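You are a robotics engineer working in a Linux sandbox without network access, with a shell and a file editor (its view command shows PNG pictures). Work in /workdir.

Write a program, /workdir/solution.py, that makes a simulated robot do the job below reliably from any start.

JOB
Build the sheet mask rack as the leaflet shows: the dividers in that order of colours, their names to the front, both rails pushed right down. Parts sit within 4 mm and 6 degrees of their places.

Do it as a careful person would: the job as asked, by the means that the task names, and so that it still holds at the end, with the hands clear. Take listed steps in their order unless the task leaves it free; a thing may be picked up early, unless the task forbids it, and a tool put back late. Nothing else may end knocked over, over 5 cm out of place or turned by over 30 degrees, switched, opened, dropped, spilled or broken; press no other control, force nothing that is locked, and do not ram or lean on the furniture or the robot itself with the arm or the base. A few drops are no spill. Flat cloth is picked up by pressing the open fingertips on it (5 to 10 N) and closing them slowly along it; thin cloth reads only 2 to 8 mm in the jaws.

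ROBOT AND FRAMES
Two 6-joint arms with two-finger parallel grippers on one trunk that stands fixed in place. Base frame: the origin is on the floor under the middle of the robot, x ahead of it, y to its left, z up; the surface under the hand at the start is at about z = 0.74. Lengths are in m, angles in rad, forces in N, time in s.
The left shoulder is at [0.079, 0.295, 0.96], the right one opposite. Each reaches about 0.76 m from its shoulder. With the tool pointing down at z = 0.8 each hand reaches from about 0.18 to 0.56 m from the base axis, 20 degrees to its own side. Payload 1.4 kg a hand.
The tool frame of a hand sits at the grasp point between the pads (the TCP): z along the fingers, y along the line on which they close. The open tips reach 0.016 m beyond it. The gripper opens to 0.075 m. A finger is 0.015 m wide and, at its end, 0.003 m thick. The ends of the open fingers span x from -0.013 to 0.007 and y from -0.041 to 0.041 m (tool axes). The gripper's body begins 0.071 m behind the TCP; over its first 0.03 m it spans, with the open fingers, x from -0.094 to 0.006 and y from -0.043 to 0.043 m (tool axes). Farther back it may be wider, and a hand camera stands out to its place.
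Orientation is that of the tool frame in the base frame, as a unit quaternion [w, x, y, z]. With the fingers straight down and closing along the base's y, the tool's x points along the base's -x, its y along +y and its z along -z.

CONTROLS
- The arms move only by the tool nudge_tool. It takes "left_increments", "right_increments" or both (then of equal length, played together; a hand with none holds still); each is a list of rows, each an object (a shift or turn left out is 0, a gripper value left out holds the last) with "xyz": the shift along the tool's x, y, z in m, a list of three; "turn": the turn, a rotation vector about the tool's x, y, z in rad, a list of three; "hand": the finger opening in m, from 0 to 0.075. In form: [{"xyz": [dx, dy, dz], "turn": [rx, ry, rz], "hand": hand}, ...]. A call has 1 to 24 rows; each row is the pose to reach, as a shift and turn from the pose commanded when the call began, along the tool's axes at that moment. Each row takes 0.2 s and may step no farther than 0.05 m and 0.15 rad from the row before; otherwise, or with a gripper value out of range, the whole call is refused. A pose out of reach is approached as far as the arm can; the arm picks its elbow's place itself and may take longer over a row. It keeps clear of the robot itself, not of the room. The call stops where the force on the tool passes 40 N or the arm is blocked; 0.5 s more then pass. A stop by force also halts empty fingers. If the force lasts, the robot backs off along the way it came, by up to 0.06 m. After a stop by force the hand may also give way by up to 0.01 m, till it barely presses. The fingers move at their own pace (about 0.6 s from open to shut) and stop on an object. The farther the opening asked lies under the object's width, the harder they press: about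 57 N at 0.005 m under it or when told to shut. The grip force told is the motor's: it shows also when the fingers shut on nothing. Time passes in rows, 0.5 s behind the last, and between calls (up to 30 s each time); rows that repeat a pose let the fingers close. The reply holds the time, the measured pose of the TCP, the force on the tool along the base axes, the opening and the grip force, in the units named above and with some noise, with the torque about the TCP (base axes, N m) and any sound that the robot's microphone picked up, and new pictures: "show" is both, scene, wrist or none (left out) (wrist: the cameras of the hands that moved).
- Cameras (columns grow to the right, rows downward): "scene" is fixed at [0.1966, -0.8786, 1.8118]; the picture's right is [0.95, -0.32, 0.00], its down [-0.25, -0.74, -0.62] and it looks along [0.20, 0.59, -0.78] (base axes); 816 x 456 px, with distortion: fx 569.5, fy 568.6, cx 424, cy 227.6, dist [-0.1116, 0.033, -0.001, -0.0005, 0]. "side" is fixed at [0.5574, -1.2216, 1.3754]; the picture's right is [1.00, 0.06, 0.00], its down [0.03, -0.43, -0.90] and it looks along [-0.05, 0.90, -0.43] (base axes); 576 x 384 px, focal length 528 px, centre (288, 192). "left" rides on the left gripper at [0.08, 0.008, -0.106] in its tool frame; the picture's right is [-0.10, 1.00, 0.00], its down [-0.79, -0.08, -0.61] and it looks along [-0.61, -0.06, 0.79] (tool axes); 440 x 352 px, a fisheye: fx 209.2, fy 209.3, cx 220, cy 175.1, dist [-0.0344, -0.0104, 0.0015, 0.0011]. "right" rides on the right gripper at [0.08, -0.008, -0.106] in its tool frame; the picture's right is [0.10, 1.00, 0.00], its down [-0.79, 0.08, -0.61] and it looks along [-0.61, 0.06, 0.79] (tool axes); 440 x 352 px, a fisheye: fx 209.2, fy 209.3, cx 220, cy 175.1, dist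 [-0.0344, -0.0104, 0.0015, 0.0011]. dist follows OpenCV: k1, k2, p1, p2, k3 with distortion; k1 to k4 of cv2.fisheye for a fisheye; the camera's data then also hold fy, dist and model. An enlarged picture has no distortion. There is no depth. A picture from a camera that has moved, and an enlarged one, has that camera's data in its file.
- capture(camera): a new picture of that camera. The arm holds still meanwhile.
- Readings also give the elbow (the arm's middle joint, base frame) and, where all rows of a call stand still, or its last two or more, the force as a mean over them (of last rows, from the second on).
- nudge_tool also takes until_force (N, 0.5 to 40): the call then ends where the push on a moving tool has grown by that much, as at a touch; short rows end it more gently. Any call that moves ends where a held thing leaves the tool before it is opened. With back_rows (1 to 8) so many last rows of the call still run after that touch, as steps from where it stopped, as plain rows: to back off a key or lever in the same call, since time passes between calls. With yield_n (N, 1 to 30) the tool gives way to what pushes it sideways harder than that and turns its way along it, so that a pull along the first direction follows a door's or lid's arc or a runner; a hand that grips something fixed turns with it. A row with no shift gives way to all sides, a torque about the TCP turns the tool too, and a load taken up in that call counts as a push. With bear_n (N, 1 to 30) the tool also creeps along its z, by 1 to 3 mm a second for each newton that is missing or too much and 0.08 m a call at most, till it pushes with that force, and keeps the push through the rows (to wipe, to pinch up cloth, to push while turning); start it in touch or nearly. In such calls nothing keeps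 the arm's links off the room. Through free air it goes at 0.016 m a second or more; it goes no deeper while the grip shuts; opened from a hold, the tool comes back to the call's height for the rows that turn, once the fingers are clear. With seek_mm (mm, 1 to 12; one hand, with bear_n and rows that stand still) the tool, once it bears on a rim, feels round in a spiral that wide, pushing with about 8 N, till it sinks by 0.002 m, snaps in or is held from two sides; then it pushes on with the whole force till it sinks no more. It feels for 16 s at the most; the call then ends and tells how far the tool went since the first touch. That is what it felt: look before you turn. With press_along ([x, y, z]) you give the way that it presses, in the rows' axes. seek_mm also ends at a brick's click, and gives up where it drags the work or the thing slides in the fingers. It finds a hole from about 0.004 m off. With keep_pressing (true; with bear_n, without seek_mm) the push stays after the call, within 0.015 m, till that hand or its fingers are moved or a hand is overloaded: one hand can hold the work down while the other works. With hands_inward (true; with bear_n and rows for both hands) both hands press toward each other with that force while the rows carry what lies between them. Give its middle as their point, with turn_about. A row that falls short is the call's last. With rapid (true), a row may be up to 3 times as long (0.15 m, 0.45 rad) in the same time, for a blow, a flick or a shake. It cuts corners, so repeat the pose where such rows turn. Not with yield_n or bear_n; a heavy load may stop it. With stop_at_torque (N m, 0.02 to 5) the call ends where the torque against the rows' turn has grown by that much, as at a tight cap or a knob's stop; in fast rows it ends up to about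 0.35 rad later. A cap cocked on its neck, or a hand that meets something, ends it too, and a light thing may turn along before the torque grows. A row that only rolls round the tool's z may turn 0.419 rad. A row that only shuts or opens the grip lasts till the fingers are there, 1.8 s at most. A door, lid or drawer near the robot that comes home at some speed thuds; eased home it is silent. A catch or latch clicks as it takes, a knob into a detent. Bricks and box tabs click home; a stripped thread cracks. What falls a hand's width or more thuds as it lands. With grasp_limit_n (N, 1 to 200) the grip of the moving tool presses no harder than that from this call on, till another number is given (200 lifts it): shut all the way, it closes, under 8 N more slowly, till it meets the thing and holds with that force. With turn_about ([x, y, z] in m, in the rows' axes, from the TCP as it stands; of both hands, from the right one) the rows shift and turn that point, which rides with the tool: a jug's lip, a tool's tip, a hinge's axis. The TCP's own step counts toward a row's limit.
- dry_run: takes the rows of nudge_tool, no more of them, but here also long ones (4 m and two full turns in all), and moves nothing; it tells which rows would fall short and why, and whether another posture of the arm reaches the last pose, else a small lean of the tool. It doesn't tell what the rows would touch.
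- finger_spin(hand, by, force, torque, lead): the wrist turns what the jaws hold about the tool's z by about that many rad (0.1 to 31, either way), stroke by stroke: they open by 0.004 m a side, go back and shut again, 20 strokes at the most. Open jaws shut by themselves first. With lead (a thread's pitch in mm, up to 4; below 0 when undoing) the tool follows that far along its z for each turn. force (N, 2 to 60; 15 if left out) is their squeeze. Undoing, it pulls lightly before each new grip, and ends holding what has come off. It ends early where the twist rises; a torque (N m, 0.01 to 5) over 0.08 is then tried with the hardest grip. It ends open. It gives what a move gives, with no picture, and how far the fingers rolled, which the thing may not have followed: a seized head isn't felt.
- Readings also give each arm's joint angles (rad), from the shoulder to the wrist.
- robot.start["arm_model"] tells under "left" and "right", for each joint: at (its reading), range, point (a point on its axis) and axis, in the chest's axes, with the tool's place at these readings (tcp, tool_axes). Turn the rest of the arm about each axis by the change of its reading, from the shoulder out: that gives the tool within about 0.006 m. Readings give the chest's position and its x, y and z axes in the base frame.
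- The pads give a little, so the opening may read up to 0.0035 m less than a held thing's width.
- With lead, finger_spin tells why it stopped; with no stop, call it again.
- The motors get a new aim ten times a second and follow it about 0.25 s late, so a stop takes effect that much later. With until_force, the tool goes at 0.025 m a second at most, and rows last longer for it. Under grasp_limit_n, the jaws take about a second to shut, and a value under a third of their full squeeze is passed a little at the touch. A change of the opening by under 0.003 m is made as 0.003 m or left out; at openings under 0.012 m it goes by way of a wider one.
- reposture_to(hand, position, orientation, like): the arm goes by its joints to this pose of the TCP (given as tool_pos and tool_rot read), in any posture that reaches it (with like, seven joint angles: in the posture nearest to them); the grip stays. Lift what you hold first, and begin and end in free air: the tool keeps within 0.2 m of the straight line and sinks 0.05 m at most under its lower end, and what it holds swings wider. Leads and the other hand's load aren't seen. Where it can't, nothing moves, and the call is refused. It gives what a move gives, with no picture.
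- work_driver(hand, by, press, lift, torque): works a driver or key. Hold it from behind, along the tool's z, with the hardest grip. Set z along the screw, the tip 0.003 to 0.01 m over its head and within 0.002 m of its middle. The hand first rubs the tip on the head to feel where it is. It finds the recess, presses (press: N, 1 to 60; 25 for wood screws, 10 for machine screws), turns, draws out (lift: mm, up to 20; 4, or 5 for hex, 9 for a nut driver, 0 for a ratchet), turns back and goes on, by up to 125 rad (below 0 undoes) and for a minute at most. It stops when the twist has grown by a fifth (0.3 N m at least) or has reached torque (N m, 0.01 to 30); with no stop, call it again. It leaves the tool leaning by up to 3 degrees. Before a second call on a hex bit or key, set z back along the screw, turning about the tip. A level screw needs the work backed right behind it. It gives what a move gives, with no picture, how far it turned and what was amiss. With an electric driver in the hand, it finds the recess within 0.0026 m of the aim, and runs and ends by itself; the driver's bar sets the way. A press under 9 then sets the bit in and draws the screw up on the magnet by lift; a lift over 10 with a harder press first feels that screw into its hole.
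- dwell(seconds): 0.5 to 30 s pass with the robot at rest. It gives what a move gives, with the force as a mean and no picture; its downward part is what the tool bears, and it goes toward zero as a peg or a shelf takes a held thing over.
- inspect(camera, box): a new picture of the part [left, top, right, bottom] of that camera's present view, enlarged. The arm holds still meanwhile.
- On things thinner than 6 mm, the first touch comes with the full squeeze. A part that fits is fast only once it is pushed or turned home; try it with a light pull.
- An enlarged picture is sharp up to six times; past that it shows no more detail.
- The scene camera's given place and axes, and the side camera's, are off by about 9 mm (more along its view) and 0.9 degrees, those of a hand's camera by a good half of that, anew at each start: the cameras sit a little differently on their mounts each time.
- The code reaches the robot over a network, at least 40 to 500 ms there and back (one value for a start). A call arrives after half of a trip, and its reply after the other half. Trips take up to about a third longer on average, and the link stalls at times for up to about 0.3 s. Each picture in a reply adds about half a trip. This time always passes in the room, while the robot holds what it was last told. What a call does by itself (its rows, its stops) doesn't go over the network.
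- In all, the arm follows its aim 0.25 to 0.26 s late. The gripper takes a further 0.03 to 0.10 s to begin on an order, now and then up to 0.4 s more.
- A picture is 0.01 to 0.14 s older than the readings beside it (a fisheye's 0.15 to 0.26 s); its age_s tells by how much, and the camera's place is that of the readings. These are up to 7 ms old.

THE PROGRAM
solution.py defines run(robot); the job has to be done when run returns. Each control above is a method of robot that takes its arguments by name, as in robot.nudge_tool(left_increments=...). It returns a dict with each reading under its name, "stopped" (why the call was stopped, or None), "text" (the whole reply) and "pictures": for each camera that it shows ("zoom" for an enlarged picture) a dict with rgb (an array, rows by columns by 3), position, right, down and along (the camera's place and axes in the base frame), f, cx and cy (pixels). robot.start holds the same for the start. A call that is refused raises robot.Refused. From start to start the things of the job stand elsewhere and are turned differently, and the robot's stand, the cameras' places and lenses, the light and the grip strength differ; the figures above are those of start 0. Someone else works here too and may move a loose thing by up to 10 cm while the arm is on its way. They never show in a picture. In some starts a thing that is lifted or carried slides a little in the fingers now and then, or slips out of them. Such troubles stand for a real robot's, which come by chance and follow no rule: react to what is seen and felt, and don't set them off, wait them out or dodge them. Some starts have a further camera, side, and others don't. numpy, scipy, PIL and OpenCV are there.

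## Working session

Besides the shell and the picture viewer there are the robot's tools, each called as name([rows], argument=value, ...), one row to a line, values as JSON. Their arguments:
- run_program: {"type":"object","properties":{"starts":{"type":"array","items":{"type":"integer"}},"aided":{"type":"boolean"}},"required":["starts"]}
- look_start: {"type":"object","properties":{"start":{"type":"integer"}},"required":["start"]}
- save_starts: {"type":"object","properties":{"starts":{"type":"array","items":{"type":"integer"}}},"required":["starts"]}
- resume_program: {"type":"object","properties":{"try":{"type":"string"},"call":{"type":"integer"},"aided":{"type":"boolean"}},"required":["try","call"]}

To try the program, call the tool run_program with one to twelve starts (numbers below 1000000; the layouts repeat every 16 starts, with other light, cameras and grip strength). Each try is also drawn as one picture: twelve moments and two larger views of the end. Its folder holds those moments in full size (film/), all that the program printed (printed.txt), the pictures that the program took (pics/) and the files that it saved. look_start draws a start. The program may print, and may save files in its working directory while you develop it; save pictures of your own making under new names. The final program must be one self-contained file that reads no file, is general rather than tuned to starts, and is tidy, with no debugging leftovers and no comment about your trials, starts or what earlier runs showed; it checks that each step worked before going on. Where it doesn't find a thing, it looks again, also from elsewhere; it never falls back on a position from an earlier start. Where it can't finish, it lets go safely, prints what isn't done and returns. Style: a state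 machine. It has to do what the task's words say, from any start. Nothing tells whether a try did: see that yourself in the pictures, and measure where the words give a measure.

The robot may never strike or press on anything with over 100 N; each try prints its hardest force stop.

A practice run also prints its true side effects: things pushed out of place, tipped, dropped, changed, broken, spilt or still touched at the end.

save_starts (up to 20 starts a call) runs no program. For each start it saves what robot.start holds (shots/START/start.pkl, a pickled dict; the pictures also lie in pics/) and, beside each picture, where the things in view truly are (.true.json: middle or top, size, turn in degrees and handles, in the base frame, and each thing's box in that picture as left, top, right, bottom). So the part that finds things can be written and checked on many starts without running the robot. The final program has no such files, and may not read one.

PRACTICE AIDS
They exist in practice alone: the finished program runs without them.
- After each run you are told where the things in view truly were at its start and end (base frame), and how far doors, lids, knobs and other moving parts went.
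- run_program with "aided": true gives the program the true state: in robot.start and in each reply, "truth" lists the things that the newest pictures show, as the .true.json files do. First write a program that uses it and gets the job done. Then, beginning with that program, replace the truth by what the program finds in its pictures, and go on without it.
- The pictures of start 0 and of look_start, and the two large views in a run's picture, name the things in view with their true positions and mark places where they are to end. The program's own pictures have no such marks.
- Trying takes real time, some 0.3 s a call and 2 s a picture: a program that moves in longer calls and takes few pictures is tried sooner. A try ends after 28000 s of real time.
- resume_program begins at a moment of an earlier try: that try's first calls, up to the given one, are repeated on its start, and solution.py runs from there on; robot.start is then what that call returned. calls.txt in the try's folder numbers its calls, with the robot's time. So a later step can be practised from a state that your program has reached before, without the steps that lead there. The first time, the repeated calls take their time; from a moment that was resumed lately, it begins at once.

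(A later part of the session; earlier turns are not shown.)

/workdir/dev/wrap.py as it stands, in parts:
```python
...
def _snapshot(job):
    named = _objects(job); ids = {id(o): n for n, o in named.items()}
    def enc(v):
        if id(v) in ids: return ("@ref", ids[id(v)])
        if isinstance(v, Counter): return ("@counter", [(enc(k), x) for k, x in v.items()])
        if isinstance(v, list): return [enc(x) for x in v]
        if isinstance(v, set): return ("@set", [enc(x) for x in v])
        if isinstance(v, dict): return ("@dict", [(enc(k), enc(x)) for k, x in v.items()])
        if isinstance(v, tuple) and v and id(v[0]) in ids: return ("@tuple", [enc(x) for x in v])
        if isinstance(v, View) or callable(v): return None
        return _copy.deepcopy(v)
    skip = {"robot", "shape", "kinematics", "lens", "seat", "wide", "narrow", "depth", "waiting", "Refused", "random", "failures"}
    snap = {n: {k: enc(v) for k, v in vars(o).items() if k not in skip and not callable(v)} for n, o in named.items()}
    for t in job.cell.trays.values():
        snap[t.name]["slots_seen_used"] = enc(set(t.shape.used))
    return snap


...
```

```bash
cd /workdir && sed -i 's/"Refused", "random", "failures"}/"Refused", "random", "failures", "platform"}/' dev/wrap.py && cat src/e_cell.py
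```

```text
# ---------------------------------------------------------------------------- the table's model

# The leaflet's plates from the back to the front: colour, shoulder height and place of the tab.
PLATES = (("white", 135, None), ("olive", 97, -34.5), ("cucumber", 97, 0), ("blueberry", 97, 34.5),
          ("pomegranate", 85, -34.5), ("honey", 85, 0), ("aloe", 85, 34.5))
NOTCH_FLOOR, EAR_TOP = 62 * MM, 70 * MM
RAIL_TEETH = 11 * MM
MOST_SWAY = 3.6 * DEG
RAIL_IN_TRAY = frame([-92 * MM, 0, TrayShape.FLOOR])
LEAFLET_BEHIND_BASE, LEAFLET_LEAN = 160 * MM, 30 * DEG


class Stand(Body):
    """The base or a tray; drawn is how far the robot has pulled it towards itself."""

    def __init__(self, name, shape, colour, first_look):
        super().__init__(name, shape, colour, local=frame([0.42, first_look, TABLE]))
        self.drawn = 0.0


class Part(Body):
    """A plate or a rail, with its seat on the base."""

    def __init__(self, name, shape, colour, seat):
        super().__init__(name, shape, colour)
        self.seat = seat
        self.is_rail = colour == "wood"
        self.known = self.placed = False
        # Finger openings to come at it and to leave it, how high it may seem to stand when it is home,
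        # and where it may wait above its seat: a plate high up if it can, lest it has slid down in the fingers.
        self.wide, self.narrow = 2 * shape.high[0] + np.array([22, 3 if self.is_rail else 5]) * MM
        self.play = (2.5 if self.is_rail else 5) * MM
        self.waiting = np.array([(0, np.sign(seat[1, 3]) * 25, 45)] if self.is_rail else [(-25, 0, 78), (-25, 0, 50)]) * MM

    @property
    def rest_pose(self):
        """Plates sway freely in their slots, so they count as upright."""
        return upright(self.pose) if isinstance(self.parent, Stand) else self.pose

    def height_above(self, pose):
        """How far its higher end stands above where it would be in that pose."""
        ends = lattice([0], [self.shape.low[1], self.shape.high[1]], [0])
        return transform(self.pose, ends)[:, 2].max() - pose[2, 3]

    def lowered(self, shift, tilt, turn=0.0):
        """A rail's pose on the base: shifted to the back, outward and up, its top tilted outward."""
        outward = np.sign(self.seat[1, 3])
        pivot = frame(self.seat[:3, 3] + EZ * RAIL_TEETH)
        step = frame(np.multiply(shift, [MM, outward * MM, MM]), -EX * outward * tilt * DEG)
        return pivot @ step @ invert(pivot) @ self.seat @ frame(turn=EZ * turn)

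    def reseat(self, lean=None):
        """Keeps a part within the play of its seat or slot; given a lean, as the rack would stand then."""
        if self.is_rail:
            home, play = self.seat, spread([1, 4, 0], 0) if self.placed else np.inf
        else:
            slots = self.parent.shape.SLOTS
            home = frame([slots[np.abs(slots - self.local[0, 3]).argmin()], 0, self.parent.shape.FLOOR])
            play = spread([0, 1 if self.placed else 15, 0], EY * MOST_SWAY / DEG)
        step = np.clip(difference(home, self.local), -play, play)
        if lean is not None and self.placed:
            step[1 if self.is_rail else 4] = -lean * NOTCH_FLOOR if self.is_rail else lean
        self.local = moved(home, step)

    def slack(self):
        """How freely it may lie where it is."""
        if not isinstance(self.parent, Stand):
            return spread([0.7, 2, 2], [1.5, 0.6, 0.6])
        if self.placed:
            return spread([0.5, 1, 0], [0, 1, 0]) if self.is_rail else spread([0.3, 1, 0.3], [0.3, 1.5, 0.3])
        return spread([2, 2, 0], [0, 0, 1]) if self.is_rail else spread([0.4, 1.5, 0], [0, 2, 0.4])


class Cell:
    """What is where, and the looking that keeps it so."""

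    def __init__(self, robot):
        self.robot = robot
        self.arms = {side: Arm(robot, side) for side in ("right", "left")}
        self.platform = Body("platform", PLATFORM)
        self.base = Stand("base", BaseShape(), "wood", -0.13)
        self.trays = {side: Stand(side + " tray", TrayShape(), "grey", y) for side, y in (("right", -0.40), ("left", 0.16))}
        self.stands, self.leaflet_foot = [], np.inf
        self.plates = [Part("back plate" if tab is None else colour + " divider", plate_shape(shoulder, tab), colour,
                            frame([x, 0, BaseShape.FLOOR])) for x, (colour, shoulder, tab) in zip(BaseShape.SLOTS, PLATES)]
        self.rails = {side: Part(side + " rail", rail_shape(), "wood",
                                 frame([0, y * MM, BaseShape.FLOOR + NOTCH_FLOOR - RAIL_TEETH], EZ * np.pi / 2))
                      for side, y in (("left", 66.5), ("right", -66.5))}
        self.parts = self.plates + list(self.rails.values())
        self.setbacks, self.random = 0, np.random.default_rng(0)

    def whims(self, count):
        """Noise for the planner's merits, so that after a setback it chooses differently."""
        return self.random.normal(0, 0.1 * min(self.setbacks, 4), count)

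    def other(self, arm):
        return self.arms["left" if arm.side == "right" else "right"]

    def bodies(self):
        hands = [body for arm in self.arms.values() for body in (arm.hand, arm.motor, *arm.fingers)]
        return hands + [self.platform] + self.stands + [part for part in self.parts if part.known]

    def riders(self, stand):
        return [part for part in self.parts if part.known and part.parent is stand]

    def fixtures(self, stand):
        """The stand and those of its parts that cannot be shifted on it."""
        return [stand] + [part for part in self.riders(stand) if part.placed or not part.is_rail]

    def free_slots(self, stand, among):
        return [frame([x, 0, stand.shape.FLOOR]) for x in sorted(among)
                if all(part.is_rail or abs(part.local[0, 3] - x) > 14 * MM for part in self.riders(stand))]

    def sways(self):
        """How far each plate on the base leans to the back at the height of the rails."""
        return np.array([transform(plate.local, EZ * EAR_TOP)[0] - plate.seat[0, 3] for plate in self.plates])

    def view(self, arm, points=None):
        """A new picture from the arm's camera, enlarged round the points if there are any."""
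        if points is None:
            return View(self.robot.capture(camera=arm.side)["pictures"][arm.side], arm.camera)
        pixels = np.clip(View(arm.lens, arm.camera).project(points), [85, 35], [355, 270])
        half = np.clip(np.ptp(pixels, axis=0).max() / 2 + 9, 36, 120)
        middle = np.clip((pixels.min(0) + pixels.max(0)) / 2, [80 + half, 30 + half], [360 - half, 300 - half])
        box = np.r_[middle - half, middle + half].round().astype(int).tolist()
        return View(self.robot.inspect(camera=arm.side, box=box)["pictures"]["zoom"], arm.camera)

    def share(self, views, targets):
        return support(views, self.bodies(), targets)[1]

    def calibrate(self, arm):
        """Finds the camera's true place on the hand from the open fingers in its picture."""
        mount = arm.camera.local
        view = self.view(arm, transform(arm.pose, lattice([7], [-55, 55], [-30, 22]) * MM))
        trials = [(0.7, places_of(arm.camera))]
        for depth in (-5 * MM, 0, 5 * MM):
            arm.camera.local = mount @ frame(EZ * depth)
            for size in (4, 2):
                fit([view], [], arm.fingers, {arm.camera: spread(size, 0)})
            trials.append((support([view], [], arm.fingers)[1], places_of(arm.camera)))
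        arm.calibrated = keep_best(trials) > 0.7
        return arm.calibrated

    def best_of(self, stand, poses, arm, view):
        """Fits the stand from each of the poses and keeps the best. Returns that fit's support."""
        hand, trials, targets = arm.pose, [], self.fixtures(stand)
        for pose in poses:
            arm.hand.local, stand.local = hand, pose
            fit([view], self.bodies(), targets, {arm.hand: arm.doubt(), stand: spread([6, 6, 0], [0, 0, 2])})
            seen, share = support([view], self.bodies(), targets)
            trials.append((share * min(seen / 40, 1), places_of(stand, arm.hand)))
        return keep_best(trials)

    def locate(self, arm, stand, least, pinned):
        """Searches the table round the stand's last place for it. Pinned, it places the hand instead.

        A find counts only if nearly all of the stand is in the picture; less is kept as a hint.
        """
        before, hand, shape = stand.local, arm.pose, stand.shape
        stand.local = frame(before[:3, 3])
        turns = np.arange(-45, 46, 3) * DEG
        view = self.view(arm)
        poses = sweep(view, stand, self.bodies(), shifted(stand.local, EZ * shape.TOP), (0.18, 0.16), turns)
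        slots = np.array([frame(EX * k * (shape.SLOTS[0] - shape.SLOTS[1])) for k in (0, -1, 1, 2, 3)])
        self.best_of(stand, [*(poses[0] @ slots), *poses[1:], before], arm, view)
        view = self.view(arm, transform(stand.pose, shape.surface * [1.4, 1.15, 1]))
        self.best_of(stand, stand.local @ slots[:3], arm, view)
        share = self.best_of(stand, [stand.local], arm, view)
        in_view = view.contains(view.project(transform(stand.pose, shape.surface))).mean()
        if pinned:
            drift = stand.local @ invert(before)
        else:
            turn = Rotation.from_matrix(arm.pose[:3, :3] @ hand[:3, :3].T).as_rotvec()
            drift = frame(arm.pose[:3, 3] * [1, 1, 0], turn * EZ) @ frame(-hand[:3, 3] * [1, 1, 0])
        arm.hand.local, stand.local = invert(drift) @ arm.pose, invert(drift) @ stand.local
        if share * np.sqrt(in_view) < least:
            arm.hand.local = hand
            if share < 0.6:
                stand.local = before
            return False
        if not self.stands:
            self.leaflet_foot = self.base.pose[0, 3] + LEAFLET_BEHIND_BASE
        if stand not in self.stands:
            self.stands.append(stand)
        if stand is not self.base:
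            self.balance(view, stand)
        arm.learn()
        return True

    def forget(self, stand):
        """Drops what is known of a tray's plates, so that they cannot keep up a wrong fit."""
        if stand is not self.base and len(self.fixtures(stand)) > 1:
            for part in self.riders(stand):
                part.known = False
            stand.shape = TrayShape()

    def balance(self, view, tray):
        """Sets the camera's gains so that the tray's floor has its usual tint."""
        colours = view.colours(tray, tray.shape.face, self.bodies())
        floor = np.median(colours[colours.mean(1) >= np.median(colours.mean(1))], axis=0)
        view.camera.gains = view.camera.gains * (TRAY_TINT * floor.mean() / floor).astype(np.float32)

    def take_stock(self, arm, stand):
        """Finds out which of the missing plates stand in which of the stand's free slots."""
        view = self.view(arm, transform(stand.pose, lattice([-110, 115], [-100, 100], [0, 110]) * MM))
        plates, slots = [plate for plate in self.plates if not plate.known], self.free_slots(stand, stand.shape.SLOTS)
        scores, places = np.zeros((len(plates), len(slots))), {}
        for (i, plate), (j, slot) in itertools.product(enumerate(plates), enumerate(slots)):
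            plate.parent, plate.local = stand, slot
            if self.colour_share(view, plate) > 0.25:
                fit([view], self.bodies(), [plate], {plate: spread([1, 3, 1], [0, 2, 0.5])})
                scores[i, j] = self.colour_share(view, plate) * self.share([view], [plate])
                places[i, j] = shifted(slot, EY * plate.local[1, 3])
        found = [(i, j) for i, j in zip(*linear_sum_assignment(scores, maximize=True)) if scores[i, j] > 0.25]
        for i, j in found:
            plates[i].local, plates[i].known = places[i, j], True
        fit([view], self.bodies(), self.fixtures(stand),
            {part: part.slack() for part in self.fixtures(stand)[1:]} | {arm.hand: spread(1, 0.3)})
        self.settle([arm], [view], stand)
        for i, j in found:
            plates[i].known = self.share([view], [plates[i]]) > 0.55
            if plates[i].known and stand is not self.base:
                stand.shape = TrayShape(stand.shape.used | {slots[j][0, 3]})

    def find_rail(self, arm, rail, tray):
        """Searches a tray and the table round it for a rail."""
        rail.known = False
        rail.parent, rail.local, others = tray, RAIL_IN_TRAY, self.bodies()
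        top = shifted(rail.pose, EZ * rail.shape.high[2])
        for pose in sweep(self.view(arm), rail, others, top, (0.13, 0.13), np.arange(-90, 90, 3) * DEG, 5):
            in_tray = any(other.shape.distance(transform(invert(other.pose), pose[:3, 3])) < 2 * MM for other in self.trays.values())
            rail.local = invert(tray.pose) @ shifted(pose, -EZ * tray.shape.FLOOR * (not in_tray))
            points = transform(rail.pose, rail.shape.face)
            if all(other.shape.distance(transform(invert(other.pose), points)).min() > 0 for other in others):
                view = self.view(arm, transform(rail.pose, rail.shape.surface * 1.3))
                fit([view], others, [rail], {rail: spread([3, 3, 0], [0, 0, 2])})
                rail.known = support([view], others, [rail])[1] > 0.7
                if rail.known:
                    return

    def colour_share(self, view, plate):
        """How much of a plate's upper front, where it is in sight, has its colour."""
        face = plate.shape.face
        colours = view.colours(plate, face[face[:, 2] > EAR_TOP - 2 * MM] + EX * plate.shape.low[0], self.bodies())
        return likeness(colours, plate.colour).sum() / (len(colours) + 1)

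    def settle(self, arms, views, stand):
        """The fine fit of hands, stand, its parts and what the hands hold, all at once."""
        parts = self.riders(stand) + [arm.load for arm in arms if arm.load]
        free = {arm.hand: spread(2, 0.5) for arm in arms}
        free.update({part: part.slack() for part in parts})
        fit(views, self.bodies(), [stand] + parts, free, rough=False)

    def place_hands(self, views, stand, unrest, by_load):
        """Fits each hand against the stand; if much stays unmatched, once more with a wider search.

        A hand that holds something goes first, so that its load can be a landmark for the other.
        """
        targets = self.fixtures(stand)
        for count, arm in enumerate(sorted(views, key=lambda arm: arm.load is None)):
            doubt = np.hypot(arm.doubt(), count * unrest / 2)
            start, trials = places_of(arm.hand, stand), []
            for freedom, handicap in ((doubt, 0), (np.hypot(doubt, spread(6, 1)), 0.04)):
                restore(start)
                fit([views[arm]], self.bodies(), targets, {arm.hand: freedom, stand: unrest * (count == 0)})
                trials.append((self.share([views[arm]], targets) - handicap, places_of(arm.hand, stand)))
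                if keep_best(trials) > 0.86:
                    break
            if by_load and arm.load:
                targets.append(arm.load)

    def look(self, arms, stand, shown=(), unrest=1.0, least=0.65):
        """Brings the hands and the stand up to date. Returns the views, or None if they don't fit."""
        focus = np.vstack([transform(body.pose, body.shape.surface) for body in (stand, *shown)])
        views = [self.view(arm, focus) for arm in arms]
        riders, holders = self.riders(stand), [arm for arm in arms if arm.load]
        loads, trials = [arm.load for arm in holders], []
        before = places_of(stand, *riders, *loads, *(arm.hand for arm in arms))
        guesses = [(lean, False) for lean in self.likely_leans(stand)]
        if len(views) > 1 and any(not load.is_rail for load in loads):
            guesses.append((None, True))
        for lean, by_load in guesses:
            restore(before)
            for part in riders:
                part.reseat(lean)
            self.place_hands(dict(zip(arms, views)), stand, unrest * spread([3, 3, 0], [0, 0, 1]), by_load)
            for load in loads:
                fit(views, self.bodies(), [load], {load: load.slack() * [1, 3, 3, 2, 1, 1]})
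            trials.append((self.share(views, self.fixtures(stand) + loads), places_of(*before)))
        keep_best(trials)
        for part in riders:
            fit(views, self.bodies(), [part], {part: part.slack() if part.is_rail else spread(0, [0, 2.5, 0])})
        self.settle(arms, views, stand)
        if len(views) > 1 and any(self.follow_slide(arm, views, spread(0, 0)) for arm in holders):
            self.settle(arms, views, stand)
        if not all(self.borne_out(view, stand, least) for view in views):
            restore(before)
            return None
        for rail in self.rails.values():
            if rail in riders and stand is not self.base:
                seen, share = support(views, self.bodies(), [rail])
                rail.known = seen < 20 or share > 0.55
        for arm in arms:
            arm.learn()
        return views

    def likely_leans(self, stand):
        """None for the plates as they were; a full rack may also have swayed as a whole."""
        if stand is not self.base or not all(plate.placed for plate in self.plates):
            return [None]
        was = np.median(self.sways()) / EAR_TOP
        return [None] + [lean for lean in (-MOST_SWAY, 0, MOST_SWAY) if abs(lean - was) > MOST_SWAY / 3]

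    def follow_slide(self, holder, views, doubt):
        """Searches the plane of the pads for a held part that is not seen in its place.

        Only a plainly better match between the pads counts. Returns whether there was one.
        """
        part, hand = holder.load, holder.pose
        share = self.share(views, [part])
        if share > 0.72:
            return False
        trials = [(max(share + 0.12, 0.75), places_of(holder.hand, part))]
        side = next(view for view in views if view.camera is not holder.camera)
        facing = np.sign(transform(invert(hand), side.camera.pose[:3, 3])[1])
        face = hand @ frame(EY * facing * part.shape.high[0], EX * np.pi / 2)
        for pose in sweep(side, part, self.bodies(), face, (0.04, 0.04), np.arange(-60, 61, 3) * DEG):
            holder.hand.local, part.local = hand, invert(hand) @ pose
            fit(views, self.bodies(), [part], {holder.hand: doubt, part: part.slack()})
            if part.shape.face_distance(transform(invert(part.local), EZ * 8 * MM)) < 6 * MM:
                trials.append((self.share(views, [part]), places_of(holder.hand, part)))
        return keep_best(trials) > trials[0][0]

    def look_at_load(self, holder):
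        """Finds what one hand holds with the other hand's camera."""
        part, watcher = holder.load, self.other(holder)
        view = self.view(watcher, transform(part.pose, part.shape.surface * 1.3))
        before, doubt = places_of(holder.hand, part), np.hypot(holder.doubt(), watcher.doubt())
        fit([view], self.bodies(), [part], {holder.hand: doubt, part: part.slack()})
        share, fitted = self.share([view], [part]), places_of(*before)
        restore(before)
        if share < 0.72 and self.follow_slide(holder, [view], doubt):
            return True
        return keep_best([(0.6, before), (share, fitted)]) > 0.6

    def borne_out(self, view, stand, least):
        """Whether the picture shows the stand where the model has it, and not a groove's step away."""
        targets = self.fixtures(stand)
        seen, share = support([view], self.bodies(), targets)
        for x in (-28, 28) if stand is self.base else ():
            with stand.imagined_at(stand.local @ frame(EX * x * MM)):
                share *= self.share([view], targets) < share + 0.03
        return seen > 25 and share > least

    def gap_under(self, views, part, berth):
        """How far a part stands above a berth at its higher end; infinite if it is not seen there."""
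        part.parent, part.local = self.base, berth
        if part.is_rail:
            part.local = shifted(berth, EX * np.median(self.sways()))
        fit(views, self.bodies(), [part], {part: spread([0.4, 0.6, 4], [2, 3, 0.3])})
        part.known = self.share(views, [part]) > 0.6
        return part.height_above(self.base.pose @ berth) if part.known else np.inf
```

```bash
cd /workdir && cat src/g_job.py
```

```text
# ----------------------------------------------------------------------------------- the job

WIDE_OPEN = 75 * MM
LEEWAY = 3 * MM
RAIL_TILT, RAIL_CAUGHT = 14, 13 * MM
LEANING, NEARLY_UPRIGHT = 2 * MM, 1.5 * MM
PULLS = np.array([0, 12, 24, 35, 55, 75, 100]) * MM
MOST_OUT_OF_PLACE = 43 * MM
MOST_STEPS, MOST_NUDGES = 90, 5
ROUND_ABOUT = (0, 0), (-0.09, 0), (-0.03, 0.12), (-0.03, -0.12), (0.08, 0)


class Job:
    """The state machine: each state is a method that returns the next state."""

    def __init__(self, robot):
        self.cell, self.failures = Cell(robot), (Setback, robot.Refused, ValueError)
        self.part = self.arm = self.watcher = self.grasp = self.handover = self.berth = self.way = None
        self.pulls, self.tries, self.nudges, self.steps = {}, 0, 0, Counter()

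    def run(self):
        state = self.survey
        while state:
            self.steps[self.part] += 1
            if self.steps[self.part] > MOST_STEPS:
                state = self.finish
            try:
                state = state()
            except self.failures as setback:
                print(f"{state.__name__}: {setback}")
                self.steps[self.part] += 5
                self.cell.setbacks += 1
                state = self.next_part if isinstance(setback, OutOfReach) else self.recover

    # Moves and looks that several states share.

    @property
    def touch(self):
        """The force that counts as a touch; it grows with each setback, lest it is only friction."""
        return 10 + 3 * min(self.cell.setbacks + self.tries, 6)

    @property
    def for_good(self):
        """Whether the part at hand is bound for its own seat."""
        return np.allclose(self.berth, self.part.seat)

    @staticmethod
    def check(arm, stopped=None):
        if arm.load and not arm.feels(arm.load):
            raise Setback(f"the {arm.load.name} has slipped out")
        if stopped:
            raise Setback(f"the {arm.side} arm was stopped: {stopped}")

    def move(self, arm, *poses, **options):
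        self.check(arm, arm.move(*poses, **options))

    def travel(self, arm, *goals):
        """Goes to the first of the goals to which there is a free way."""
        other = self.cell.other(arm)
        for attempt, goal in enumerate(goals[:3] * 2):
            if attempt == len(goals[:3]) and not other.load:
                self.park(other)
            poses = route(self.cell, arm, goal)
            if poses is not None:
                return self.move(arm, *poses)
        raise Setback(f"the {arm.side} arm has no free way")

    def park(self, arm):
        goal = tool_pose([0.31, arm.sign * 0.36, 0.98], np.pi, 0)
        poses = route(self.cell, arm, goal) if np.abs(goal - arm.pose).max() > 0.03 else None
        if poses is not None:
            self.move(arm, *poses)
        if arm is self.watcher:
            self.watcher = None

    def make_room(self, arm, poses):
        """Sends the other arm away if it stands near these poses."""
        other = self.cell.other(arm)
        ignore = [body for body in self.cell.bodies() if not body.rides_on(other.hand)]
        if clearance(self.cell, arm, poses, ignore=ignore, table=False).min() < 0.8 * FAR:
            self.park(other)

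    def find(self, arm, stand, pinned=False):
        """Looks down on a stand from one place after another, asking a little less of the fit each time."""
        cell = self.cell
        for attempt, shift in enumerate(ROUND_ABOUT[:1] * 2 + ROUND_ABOUT[1:] + ROUND_ABOUT[:1]):
            goal, least = overview(arm, stand.pose[:2, 3] + shift), 0.92 - 0.025 * attempt
            self.make_room(arm, [goal])
            self.travel(arm, goal)
            if not arm.calibrated:
                cell.calibrate(arm)
            if arm.lessons and stand in cell.stands and cell.look([arm], stand, least=least - 0.05):
                return
            if cell.locate(arm, stand, least, pinned):
                return
        cell.forget(stand)
        raise Setback(f"the {stand.name} is not to be seen")

    def look(self, arms, stand, unrest=1.0):
        shown = [self.part] if self.part and self.part.known and self.part.parent in (stand, *(arm.hand for arm in arms)) else []
        views = self.cell.look(arms, stand, shown, unrest) or self.cell.look(arms, stand, shown, 3 * unrest)
        if views is None:
            raise Setback(f"the {stand.name} is not where it was")
        if shown and not self.part.known:
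            raise Setback(f"the {self.part.name} is not where it was")
        return views

    def look_at_rack(self):
        return self.look([arm for arm in (self.watcher, self.arm) if arm], self.cell.base)

    def sees_part(self, views):
        return self.cell.share(views, [self.part]) > 0.72

    def look_from(self, arm, stand, points, side, rank=0):
        """Takes the camera to where it sees the points from that side of the stand, and looks."""
        self.park(self.cell.other(arm))
        poses = vantage(self.cell, arm, transform(stand.pose, points), stand.pose[:3, :3] @ side)
        self.travel(arm, *(poses[rank:] or poses))
        return self.look([arm], stand)

    def sight_load(self, holder):
        if not self.cell.look_at_load(holder):
            raise Setback(f"the {self.part.name} is not seen in the hand")

    def reach_for(self, arm, body, grip, opening):
        """Takes the fingers to a grip on a stand or on a part in it, with looks on the way."""
        stand, back = body.parent or body, body.shape.backed_off(grip[None])[0]
        near = shifted(grip, unit(back[:3, 3] - grip[:3, 3]) * 12 * MM)

        def entry():
            """Clear of the body and, as far as the arm reaches, over its top even if it leans."""
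            pose = body.rest_pose @ back
            poses = [shifted(pose, share * (transform(body.pose, back[:3, 3]) - pose[:3, 3])) for share in (1, 0.5, 0)]
            return poses[np.argmax(np.minimum(arm.solve(poses)[1], 4 * MM))]

        self.make_room(arm, [body.rest_pose @ grip, entry()])
        arm.grip(opening)
        self.travel(arm, stand_off(self.cell, arm, entry()))
        self.look([arm], stand)
        if arm.solve([entry(), body.rest_pose @ grip])[1].min() < 2 * MM:
            raise OutOfReach(f"the {arm.side} arm does not reach the {body.name} this way")
        self.travel(arm, entry())
        self.look([arm], stand)
        self.move(arm, entry(), body.rest_pose @ near, pace=10 * MM, rest=3, until_force=self.touch + 2)
        self.look([arm], stand)
        self.check(arm, arm.home_in(body.rest_pose @ near, spread(0.8, 0.8)))
        self.move(arm, body.rest_pose @ grip, pace=5 * MM, rest=3, until_force=self.touch + 2)

    def let_go(self, arm, part):
        """Opens the fingers as far as there is room, and draws them off the part."""
        arm.load = None
        roomy = [opening for opening in part.narrow + np.array([4, 8]) * MM
                 if clearance(self.cell, arm, [arm.pose], opening, ignore=[part])[0] > 3 * MM]
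        arm.grip(max(roomy, default=part.narrow))
        self.move(arm, part.pose @ part.shape.backed_off(invert(part.pose) @ arm.pose[None])[0], pace=10 * MM)

    def best_grip(self, body, grips, merits, opening, leeway=0.0):
        """The hand and the grip that suit a body best where it is."""
        rated = {arm: merits(arm) + rate(self.cell, arm, body, body.rest_pose, grips, opening, leeway)
                 for arm in self.cell.arms.values()}
        arm = max(rated, key=lambda arm: rated[arm].max())
        if rated[arm].max() == -np.inf:
            raise Setback(f"neither hand can get at the {body.name}")
        return arm, grips[rated[arm].argmax()]

    def slide(self, stand, distance):
        """Hooks a finger into a stand's front and slides it that far to the back (or to the front)."""
        cell = self.cell
        opening, tilt = (0, 25 * DEG) if distance > 0 else (26 * MM, 0)
        tip = frame(stand.shape.HOOKS[int(distance > 0)], -EY * tilt) @ frame(-EX * (opening / 2 + 1.7 * MM))
        hooks = tip @ fingertip_poses(lattice([0], [0], [0], [-90, 90], [-30, -15, 0, 15, 30]))
        end = stand.pose @ frame(EX * (distance + np.sign(distance) * 20 * MM))
        arm, hook = self.best_grip(stand, hooks, lambda arm: rate(cell, arm, stand, end, hooks, opening, 30 * MM)
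                                   - np.abs(hooks[:, 1, 2]), opening)
        self.reach_for(arm, stand, hook, opening)
        start, play, lag = stand.pose, np.sign(distance) * (2 if stand is cell.base else 5) * MM, 0.0
        goal = start @ frame(EX * (distance + play)) @ hook
        for _ in range(3):
            self.move(arm, goal, pace=4 * MM)
            behind = start[:3, 0] @ (goal[:3, 3] - arm.pose[:3, 3])
            lag += behind
            if abs(behind) < 3 * MM:
                break
        stand.local = start @ frame(EX * (distance - behind))
        self.move(arm, shifted(arm.pose, -lag * start[:3, 0]), pace=8 * MM)
        self.move(arm, stand.pose @ hook @ BACK_OFF, pace=10 * MM)
        try:
            self.look([arm], stand, unrest=2)
        finally:
            stand.drawn += transform(invert(stand.pose), start[:3, 3])[0]

    def berths(self):
        """Where on the base the part at hand may go: its seat, and for a plate the free front groove."""
        front = self.cell.plates[-1].seat
        return [self.part.seat] + [front] * (not self.part.is_rail and self.part.parent is not self.cell.base)

    def releases(self, berth):
        """The poses in which the part at hand can be let go there."""
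        base, part = self.cell.base.pose, self.part
        if part.is_rail:
            return [base @ part.lowered([0, 0, 5], RAIL_TILT, turn) for turn in (0, np.pi)]
        return [base @ berth]

    def rate_setting(self, arm, grips, berth, leeway=0.0):
        return np.array([rate(self.cell, arm, self.part, pose, grips, self.part.narrow, leeway)
                         for pose in self.releases(berth)])

    def way_in(self):
        """The poses of the part from just above its seat to home, and the point that leads.

        A plate dips one corner into the groove, slides it to the groove's end and then levels out.
        A rail, tilted to keep the fingers off the plates, combs their ears into line, moves in against
        their shoulders and slides down these into the notches.
        """
        base, part = self.cell.base.pose, self.part
        if part.is_rail:
            sways = self.cell.sways() / MM
            aim = (sways.min() + sways.max()) / 2 + (0, 1.2, -1.2, 0)[self.tries]
            shifts = (aim, 6, 25), (aim, 6, 17), (aim / 2, 6, 13.5), (0, -4.5, 11.5), (0, -4, 6), (0, -1, 1)
            return [base @ part.lowered(shift, RAIL_TILT, self.way * np.pi) for shift in shifts], np.eye(4)
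        corner = frame(EY * self.way * part.shape.high[1])
        return [base @ self.berth @ corner @ frame([0, self.way * y * MM, z * MM], -EX * self.way * tilt * DEG) @ invert(corner)
                for y, z, tilt in ((-2.5, 19, 3), (-2.5, 9.5, 3), (2, 9, 3), (1, 6, 0.5), (0, -4, 0))], corner

    def stray_plate(self):
        """The plate to stand upright next, if the rack leans or its plates lean both ways."""
        cell, sways = self.cell, self.cell.sways()
        fewest = min(np.flatnonzero(sways > LEANING), np.flatnonzero(sways < -LEANING), key=len)
        if self.nudges >= MOST_NUDGES:
            return None
        if self.part is None:
            return cell.plates[-1] if abs(np.median(sways)) > NEARLY_UPRIGHT else None
        return cell.plates[fewest[-1]] if len(fewest) and not any(rail.placed for rail in cell.rails.values()) else None

    # The states.

    def survey(self):
        """Each free hand finds the base and its own tray, and what is in them."""
        cell = self.cell
        for count, arm in enumerate(arm for arm in cell.arms.values() if not arm.load):
            tray, rail = cell.trays[arm.side], cell.rails[arm.side]
            arm.grip(WIDE_OPEN)
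            self.find(arm, cell.base, pinned=count > 0)
            self.find(arm, tray)
            cell.take_stock(arm, tray)
            if not rail.known:
                cell.find_rail(arm, rail, tray)
            self.park(arm)
        return self.carry if self.arm and self.arm.load else self.next_part

    def next_part(self):
        cell = self.cell
        part = next((part for part in cell.parts if not part.placed), None)
        if part is not self.part:
            cell.setbacks = self.nudges = 0
        self.part, self.watcher, self.tries = part, None, 0
        if part is None:
            return self.tidy_up
        if not part.known:
            return self.search
        if part.is_rail and part.parent is cell.base:
            return self.press
        return self.straighten if part.is_rail and self.stray_plate() else self.plan

    def search(self):
        """Looks for a missing part in and round the trays and on the base, from several places."""
        cell, part = self.cell, self.part
        places = [(arm, cell.trays[arm.side]) for arm in cell.arms.values()] + [(cell.arms["right"], cell.base)]
        for (rank, shift), (arm, stand) in itertools.product(enumerate(ROUND_ABOUT), places):
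            if part.is_rail and stand is not cell.base:
                self.park(cell.other(arm))
                self.travel(arm, overview(arm, stand.pose[:2, 3] + shift))
                if cell.look([arm], stand):
                    cell.find_rail(arm, part, stand)
            else:
                tops = lattice(stand.shape.SLOTS, [-60 * MM, 60 * MM], [90 * MM])
                views = self.look_from(arm, stand, tops, -EX, 6 * rank)
                if part.is_rail:
                    cell.gap_under(views, part, part.seat)
                else:
                    cell.take_stock(arm, stand)
            if part.known:
                return self.next_part
        for tray in cell.trays.values():
            cell.forget(tray)
        raise Setback(f"the {part.name} is not to be seen")

    def plan(self):
        """Chooses the hand and the grip for the pick, and what has to be drawn nearer first."""
        cell, part = self.cell, self.part
        stands, (grips, holds) = (part.parent, cell.base), grips_for(part)

        def nearer(stand, pull):
            return stand.imagined_at(stand.local @ frame(-EX * pull))

        @cache
        def picking(arm, pull):
            with nearer(part.parent, pull):
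                return holds + rate(cell, arm, part, part.rest_pose, grips, part.wide)

        @cache
        def setting(arm, pull):
            with nearer(cell.base, pull):
                return [holds + self.rate_setting(arm, grips, berth).max(0) for berth in self.berths()]

        def trouble(pulls):
            return sum(20 * MM + pull + 0.1 * (stand.drawn + pull + 5 * MM > MOST_OUT_OF_PLACE)
                       for stand, pull in zip(stands, pulls) if pull)

        for pulls in sorted(itertools.product(PULLS, PULLS), key=trouble):
            if part.parent is cell.base and pulls[0] != pulls[1]:
                continue
            choice = choose_grasp(cell, part, {arm: picking(arm, pulls[0]) for arm in cell.arms.values()},
                                  *({arm: setting(arm, pulls[1])[i] for arm in cell.arms.values()} for i in (0, -1)))
            if choice:
                self.arm, self.grasp = choice
                self.pulls = {stand: pull + 5 * MM for stand, pull in zip(stands, pulls) if pull}
                return self.draw_nearer if self.pulls else self.pick
        raise Setback(f"neither hand can bring the {part.name} to its place")

    def draw_nearer(self):
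        for stand, pull in self.pulls.items():
            self.slide(stand, -pull)
        return self.plan

    def pick(self):
        arm, part = self.arm, self.part
        self.reach_for(arm, part, self.grasp, part.wide)
        part.local = upright(part.local)
        if not arm.take(part):
            part.known = False
            raise Setback(f"the fingers missed the {part.name}")
        self.move(arm, shifted(arm.pose, EZ * 30 * MM), pace=8 * MM)
        return self.carry

    def carry(self):
        """Decides how the part gets to its seat: straight, by the other hand or by the front groove."""
        cell, part, arm = self.cell, self.part, self.arm
        grip, (grips, holds) = invert(part.local), grips_for(part)
        for self.berth in self.berths():
            if self.rate_setting(arm, grip[None], self.berth, LEEWAY).max() > -np.inf:
                return self.approach
            taking = holds + self.rate_setting(cell.other(arm), grips, self.berth, LEEWAY / 2).max(0)
            self.handover = choose_handover(cell, part, arm, grip, taking)
            if self.handover:
                return self.hand_over
        return self.put_back

    def hand_over(self):
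        cell, part, giver = self.cell, self.part, self.arm
        taker, (take, place) = cell.other(giver), self.handover
        back = part.shape.backed_off(take[None])[0]
        self.make_room(giver, [place @ invert(part.local)])
        self.travel(giver, place @ invert(part.local))
        taker.grip(part.wide)
        face = transform(part.pose, part.shape.face)
        self.travel(taker, *vantage(cell, taker, face, -np.sign(part.pose[0, 0]) * part.pose[:3, 0]))
        self.sight_load(giver)
        if hand_gaps(invert(part.local)[None], take[None]) < HANDS_APART / 2:
            return self.carry
        self.travel(taker, part.pose @ back)
        self.sight_load(giver)
        self.move(taker, part.pose @ back, part.pose @ take, pace=12 * MM)
        self.sight_load(giver)
        self.check(taker, taker.home_in(part.pose @ take, spread(1, 1)))
        if not taker.take(part):
            raise Setback(f"the fingers missed the {part.name}")
        self.arm = taker
        self.let_go(giver, part)
        return self.carry

    def put_back(self):
        """Stands the part in a tray, to grip it anew or to be rid of it."""
        cell, part, arm = self.cell, self.part, self.arm
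        if part.is_rail:
            places = [(tray, RAIL_IN_TRAY @ frame(turn=EZ * turn))
                      for tray in cell.trays.values() if not cell.riders(tray) for turn in (0, np.pi)]
        else:
            places = [(tray, slot) for tray in cell.trays.values() for slot in cell.free_slots(tray, tray.shape.used)]
        grip = invert(part.local)[None]
        merits = [rate(cell, arm, part, tray.pose @ place, grip, part.narrow, LEEWAY)[0] for tray, place in places]
        if max(merits, default=-np.inf) == -np.inf:
            raise Setback(f"there is no place to put the {part.name} down")
        tray, place = places[np.argmax(merits)]

        def above(height):
            return shifted(tray.pose @ place @ invert(part.local), EZ * height * MM)

        self.make_room(arm, [above(0)])
        self.travel(arm, above(50))
        for height in (28, 22):
            self.look([arm], tray)
            self.check(arm, arm.home_in(above(height), spread(0.7, 0.5)))
        arm.move(above(-6), pace=2.5 * MM, until_force=self.touch)
        if arm.pose[2, 3] > above(9)[2, 3]:
            raise Setback(f"the {part.name} does not go into the {tray.name}")
        part.parent, part.local = tray, place
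        self.let_go(arm, part)
        return self.next_part

    def approach(self):
        """Brings the part near its seat and the other hand's camera to where it sees both."""
        cell, part, arm = self.cell, self.part, self.arm
        watcher, grip = cell.other(arm), invert(part.local)
        turn = int(self.rate_setting(arm, grip[None], self.berth, LEEWAY).argmax())
        self.way = turn if part.is_rail else 1 if transform(grip, EZ * -30 * MM)[1] > 0 else -1
        goal = self.releases(self.berth)[turn] @ grip
        waiting = [shifted(goal, cell.base.pose[:3, :3] @ shift) for shift in part.waiting]
        self.make_room(arm, [goal, *waiting])
        self.travel(arm, *waiting)
        side = cell.base.pose[:3, :3] @ [-1, np.sign(part.seat[1, 3]), 0]
        visits = [arm.pose, goal @ BACK_OFF]
        with arm.hand.imagined_at(shifted(goal, EZ * 18 * MM)):
            poses = vantage(cell, watcher, transform(part.pose, part.shape.face), side, visits, cell.base)
        self.travel(watcher, *poses)
        self.watcher, self.tries = watcher, 0
        return self.align

    def align(self):
        part, arm = self.part, self.arm
        tolerance = spread([1.3, 0.7, 2] if part.is_rail else [0.8, 1.3, 2], [1, 1.2, 0.6])
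        for _ in range(6):
            if not self.sees_part(self.look_at_rack()):
                raise Setback(f"the {part.name} is not seen in the hand")
            if self.rate_setting(arm, invert(part.local)[None], self.berth, 1.5 * LEEWAY).max() == -np.inf:
                return self.carry
            (hover, *_), lead = self.way_in()
            miss = np.abs(difference(hover @ lead, part.pose @ lead))
            if (miss < tolerance).all():
                break
            if miss[3:].max() > 15 * DEG:
                return self.approach
            self.check(arm, arm.home_in(hover @ invert(part.local), spread(0.7, 0.5)))
            if arm.fell_short:
                raise Setback(f"the {arm.side} arm does not reach the {part.name}'s place")
        return self.insert

    def insert(self):
        """Lowers the part along its way in; a plate that sticks on the last stretch gets a second push.

        A rail is far enough in once it has caught all the ears and lies over the notches.
        """
        base, part, arm = self.cell.base, self.part, self.arm
        start = invert(base.pose) @ arm.pose
        for first in (1, -2):
            arm.move(*(self.way_in()[0][first:] @ invert(part.local)), pace=2.5 * MM, until_force=self.touch)
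            self.check(arm)
            seen = self.sees_part(self.look_at_rack())
            gap = part.height_above(base.pose @ self.berth) if seen else np.inf
            if part.is_rail or not 2 * MM < gap < 12 * MM:
                break
        outward = abs(transform(invert(base.pose) @ part.pose, EZ * RAIL_TEETH)[1]) - abs(part.seat[1, 3])
        if -5 * MM < gap < part.play or part.is_rail and 0 < gap < RAIL_CAUGHT and outward < 1 * MM:
            return self.release
        self.move(arm, shifted(arm.pose, EZ * 8 * MM), base.pose @ start, pace=4 * MM)
        self.tries += 1
        if self.tries > 3:
            raise Setback(f"the {part.name} does not go in")
        return self.align

    def release(self):
        """Lets go. A seated plate is tipped to the back of its play, so that all stand alike for the rails."""
        base, part, arm = self.cell.base, self.part, self.arm
        part.attach(base)
        if not part.is_rail and self.for_good:
            arm.load = None
            arm.grip(part.narrow)
            push = arm.width / 2 - part.shape.high[0] + MOST_SWAY * (arm.pose[2, 3] - part.pose[2, 3])
            self.move(arm, shifted(arm.pose, push * base.pose[:3, 0]), pace=3 * MM, rest=2)
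        self.let_go(arm, part)
        self.tries = 0
        return self.press if part.is_rail else self.verify

    def press(self):
        """Pushes a rail right down with the closed fingertips."""
        cell, part = self.cell, self.part
        part.local, self.berth = shifted(part.seat, EX * np.median(cell.sways())), part.seat
        grips, holds = grips_for(part)
        spots = part.lowered([0, 1, 12 + 9], 5) @ grips
        arm, spot = self.best_grip(cell.base, spots, lambda arm: holds + 3 * (arm is self.arm), 0, LEEWAY)
        self.arm, self.watcher = arm, self.watcher if arm is self.arm else None
        self.reach_for(arm, cell.base, spot, 0)
        arm.move(shifted(cell.base.pose @ spot, -EZ * (12 + self.touch) * MM), pace=2.5 * MM, until_force=self.touch)
        self.move(arm, cell.base.pose @ spot, cell.base.pose @ spot @ BACK_OFF, pace=10 * MM)
        return self.verify

    def verify(self):
        """Checks that the part has gone home. One that has not is pressed harder or set anew."""
        part = self.part
        self.arm.grip(part.wide)
        gap = self.cell.gap_under(self.look_at_rack(), part, self.berth)
        part.placed = gap < part.play and self.for_good
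        self.tries += 1
        if gap < part.play:
            return self.next_part
        if part.is_rail and part.known and self.tries < 3:
            return self.press
        raise Setback(f"the {part.name} has not gone home")

    def straighten(self):
        """Stands a leaning plate upright with a slow, light pinch; rails take the others along."""
        cell, plate = self.cell, self.stray_plate()
        self.nudges += 1
        grips, holds = grips_for(plate)
        arm, grip = self.best_grip(plate, grips, lambda arm: grips[:, 2, 3] / (20 * MM) + np.minimum(holds, 0.5), plate.wide, LEEWAY)
        self.reach_for(arm, plate, grip, plate.wide)
        arm.grip(0, force=3)
        plate.local = upright(plate.local)
        self.let_go(arm, plate)
        self.look([arm], cell.base)
        return self.next_part

    def recover(self):
        """Draws both hands back and surveys the table anew."""
        self.tries = 0
        for arm in self.cell.arms.values():
            if arm.load and not arm.feels(arm.load):
                arm.load.known, arm.load = False, None
            if not arm.load and self.part:
                arm.grip(max(arm.width, self.part.narrow + 8 * MM))
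            if clearance(self.cell, arm, [arm.pose])[0] < 25 * MM:
                arm.move(shifted(arm.pose, EZ * 35 * MM) if arm.load else arm.pose @ BACK_OFF, pace=8 * MM)
        for arm in self.cell.arms.values():
            self.park(arm)
        return self.survey

    def tidy_up(self):
        """Puts back what was drawn far, and stands the rack upright."""
        for stand in self.cell.stands:
            if stand.drawn > MOST_OUT_OF_PLACE and self.cell.setbacks < 4:
                self.slide(stand, stand.drawn - MOST_OUT_OF_PLACE / 2)
        return self.straighten if self.stray_plate() else self.look_over

    def look_over(self):
        """Checks from both sides that the rails are right down and that the rack is upright."""
        cell = self.cell
        for side, rail in cell.rails.items():
            arm = cell.arms[side]
            views = self.look_from(arm, cell.base, transform(rail.seat, rail.shape.face), [-0.5, arm.sign, 0])
            rail.placed, rail.known = cell.gap_under(views, rail, rail.seat) < rail.play, True
        return self.finish if all(part.placed for part in cell.parts) and not self.stray_plate() else self.next_part

    def finish(self):
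        """Puts down what is still held, takes the hands away and tells what is not done."""
        cell = self.cell
        if self.arm and self.arm.load:
            with suppress(*self.failures):
                self.put_back()
        for arm in cell.arms.values():
            with suppress(*self.failures):
                if arm.load:
                    self.park(arm)
                    arm.move(shifted(arm.pose, -EZ * 0.22), pace=5 * MM, until_force=8)
                    self.let_go(arm, arm.load)
                self.park(arm)
        missing = [part.name for part in cell.parts if not part.placed]
        if missing:
            print("Not in place:", ", ".join(missing))
        elif abs(np.median(cell.sways())) > LEANING:
            print("The rack is built, but it still leans.")
        else:
            print("The rack is built.")


def run(robot):
    Job(robot).run()
```

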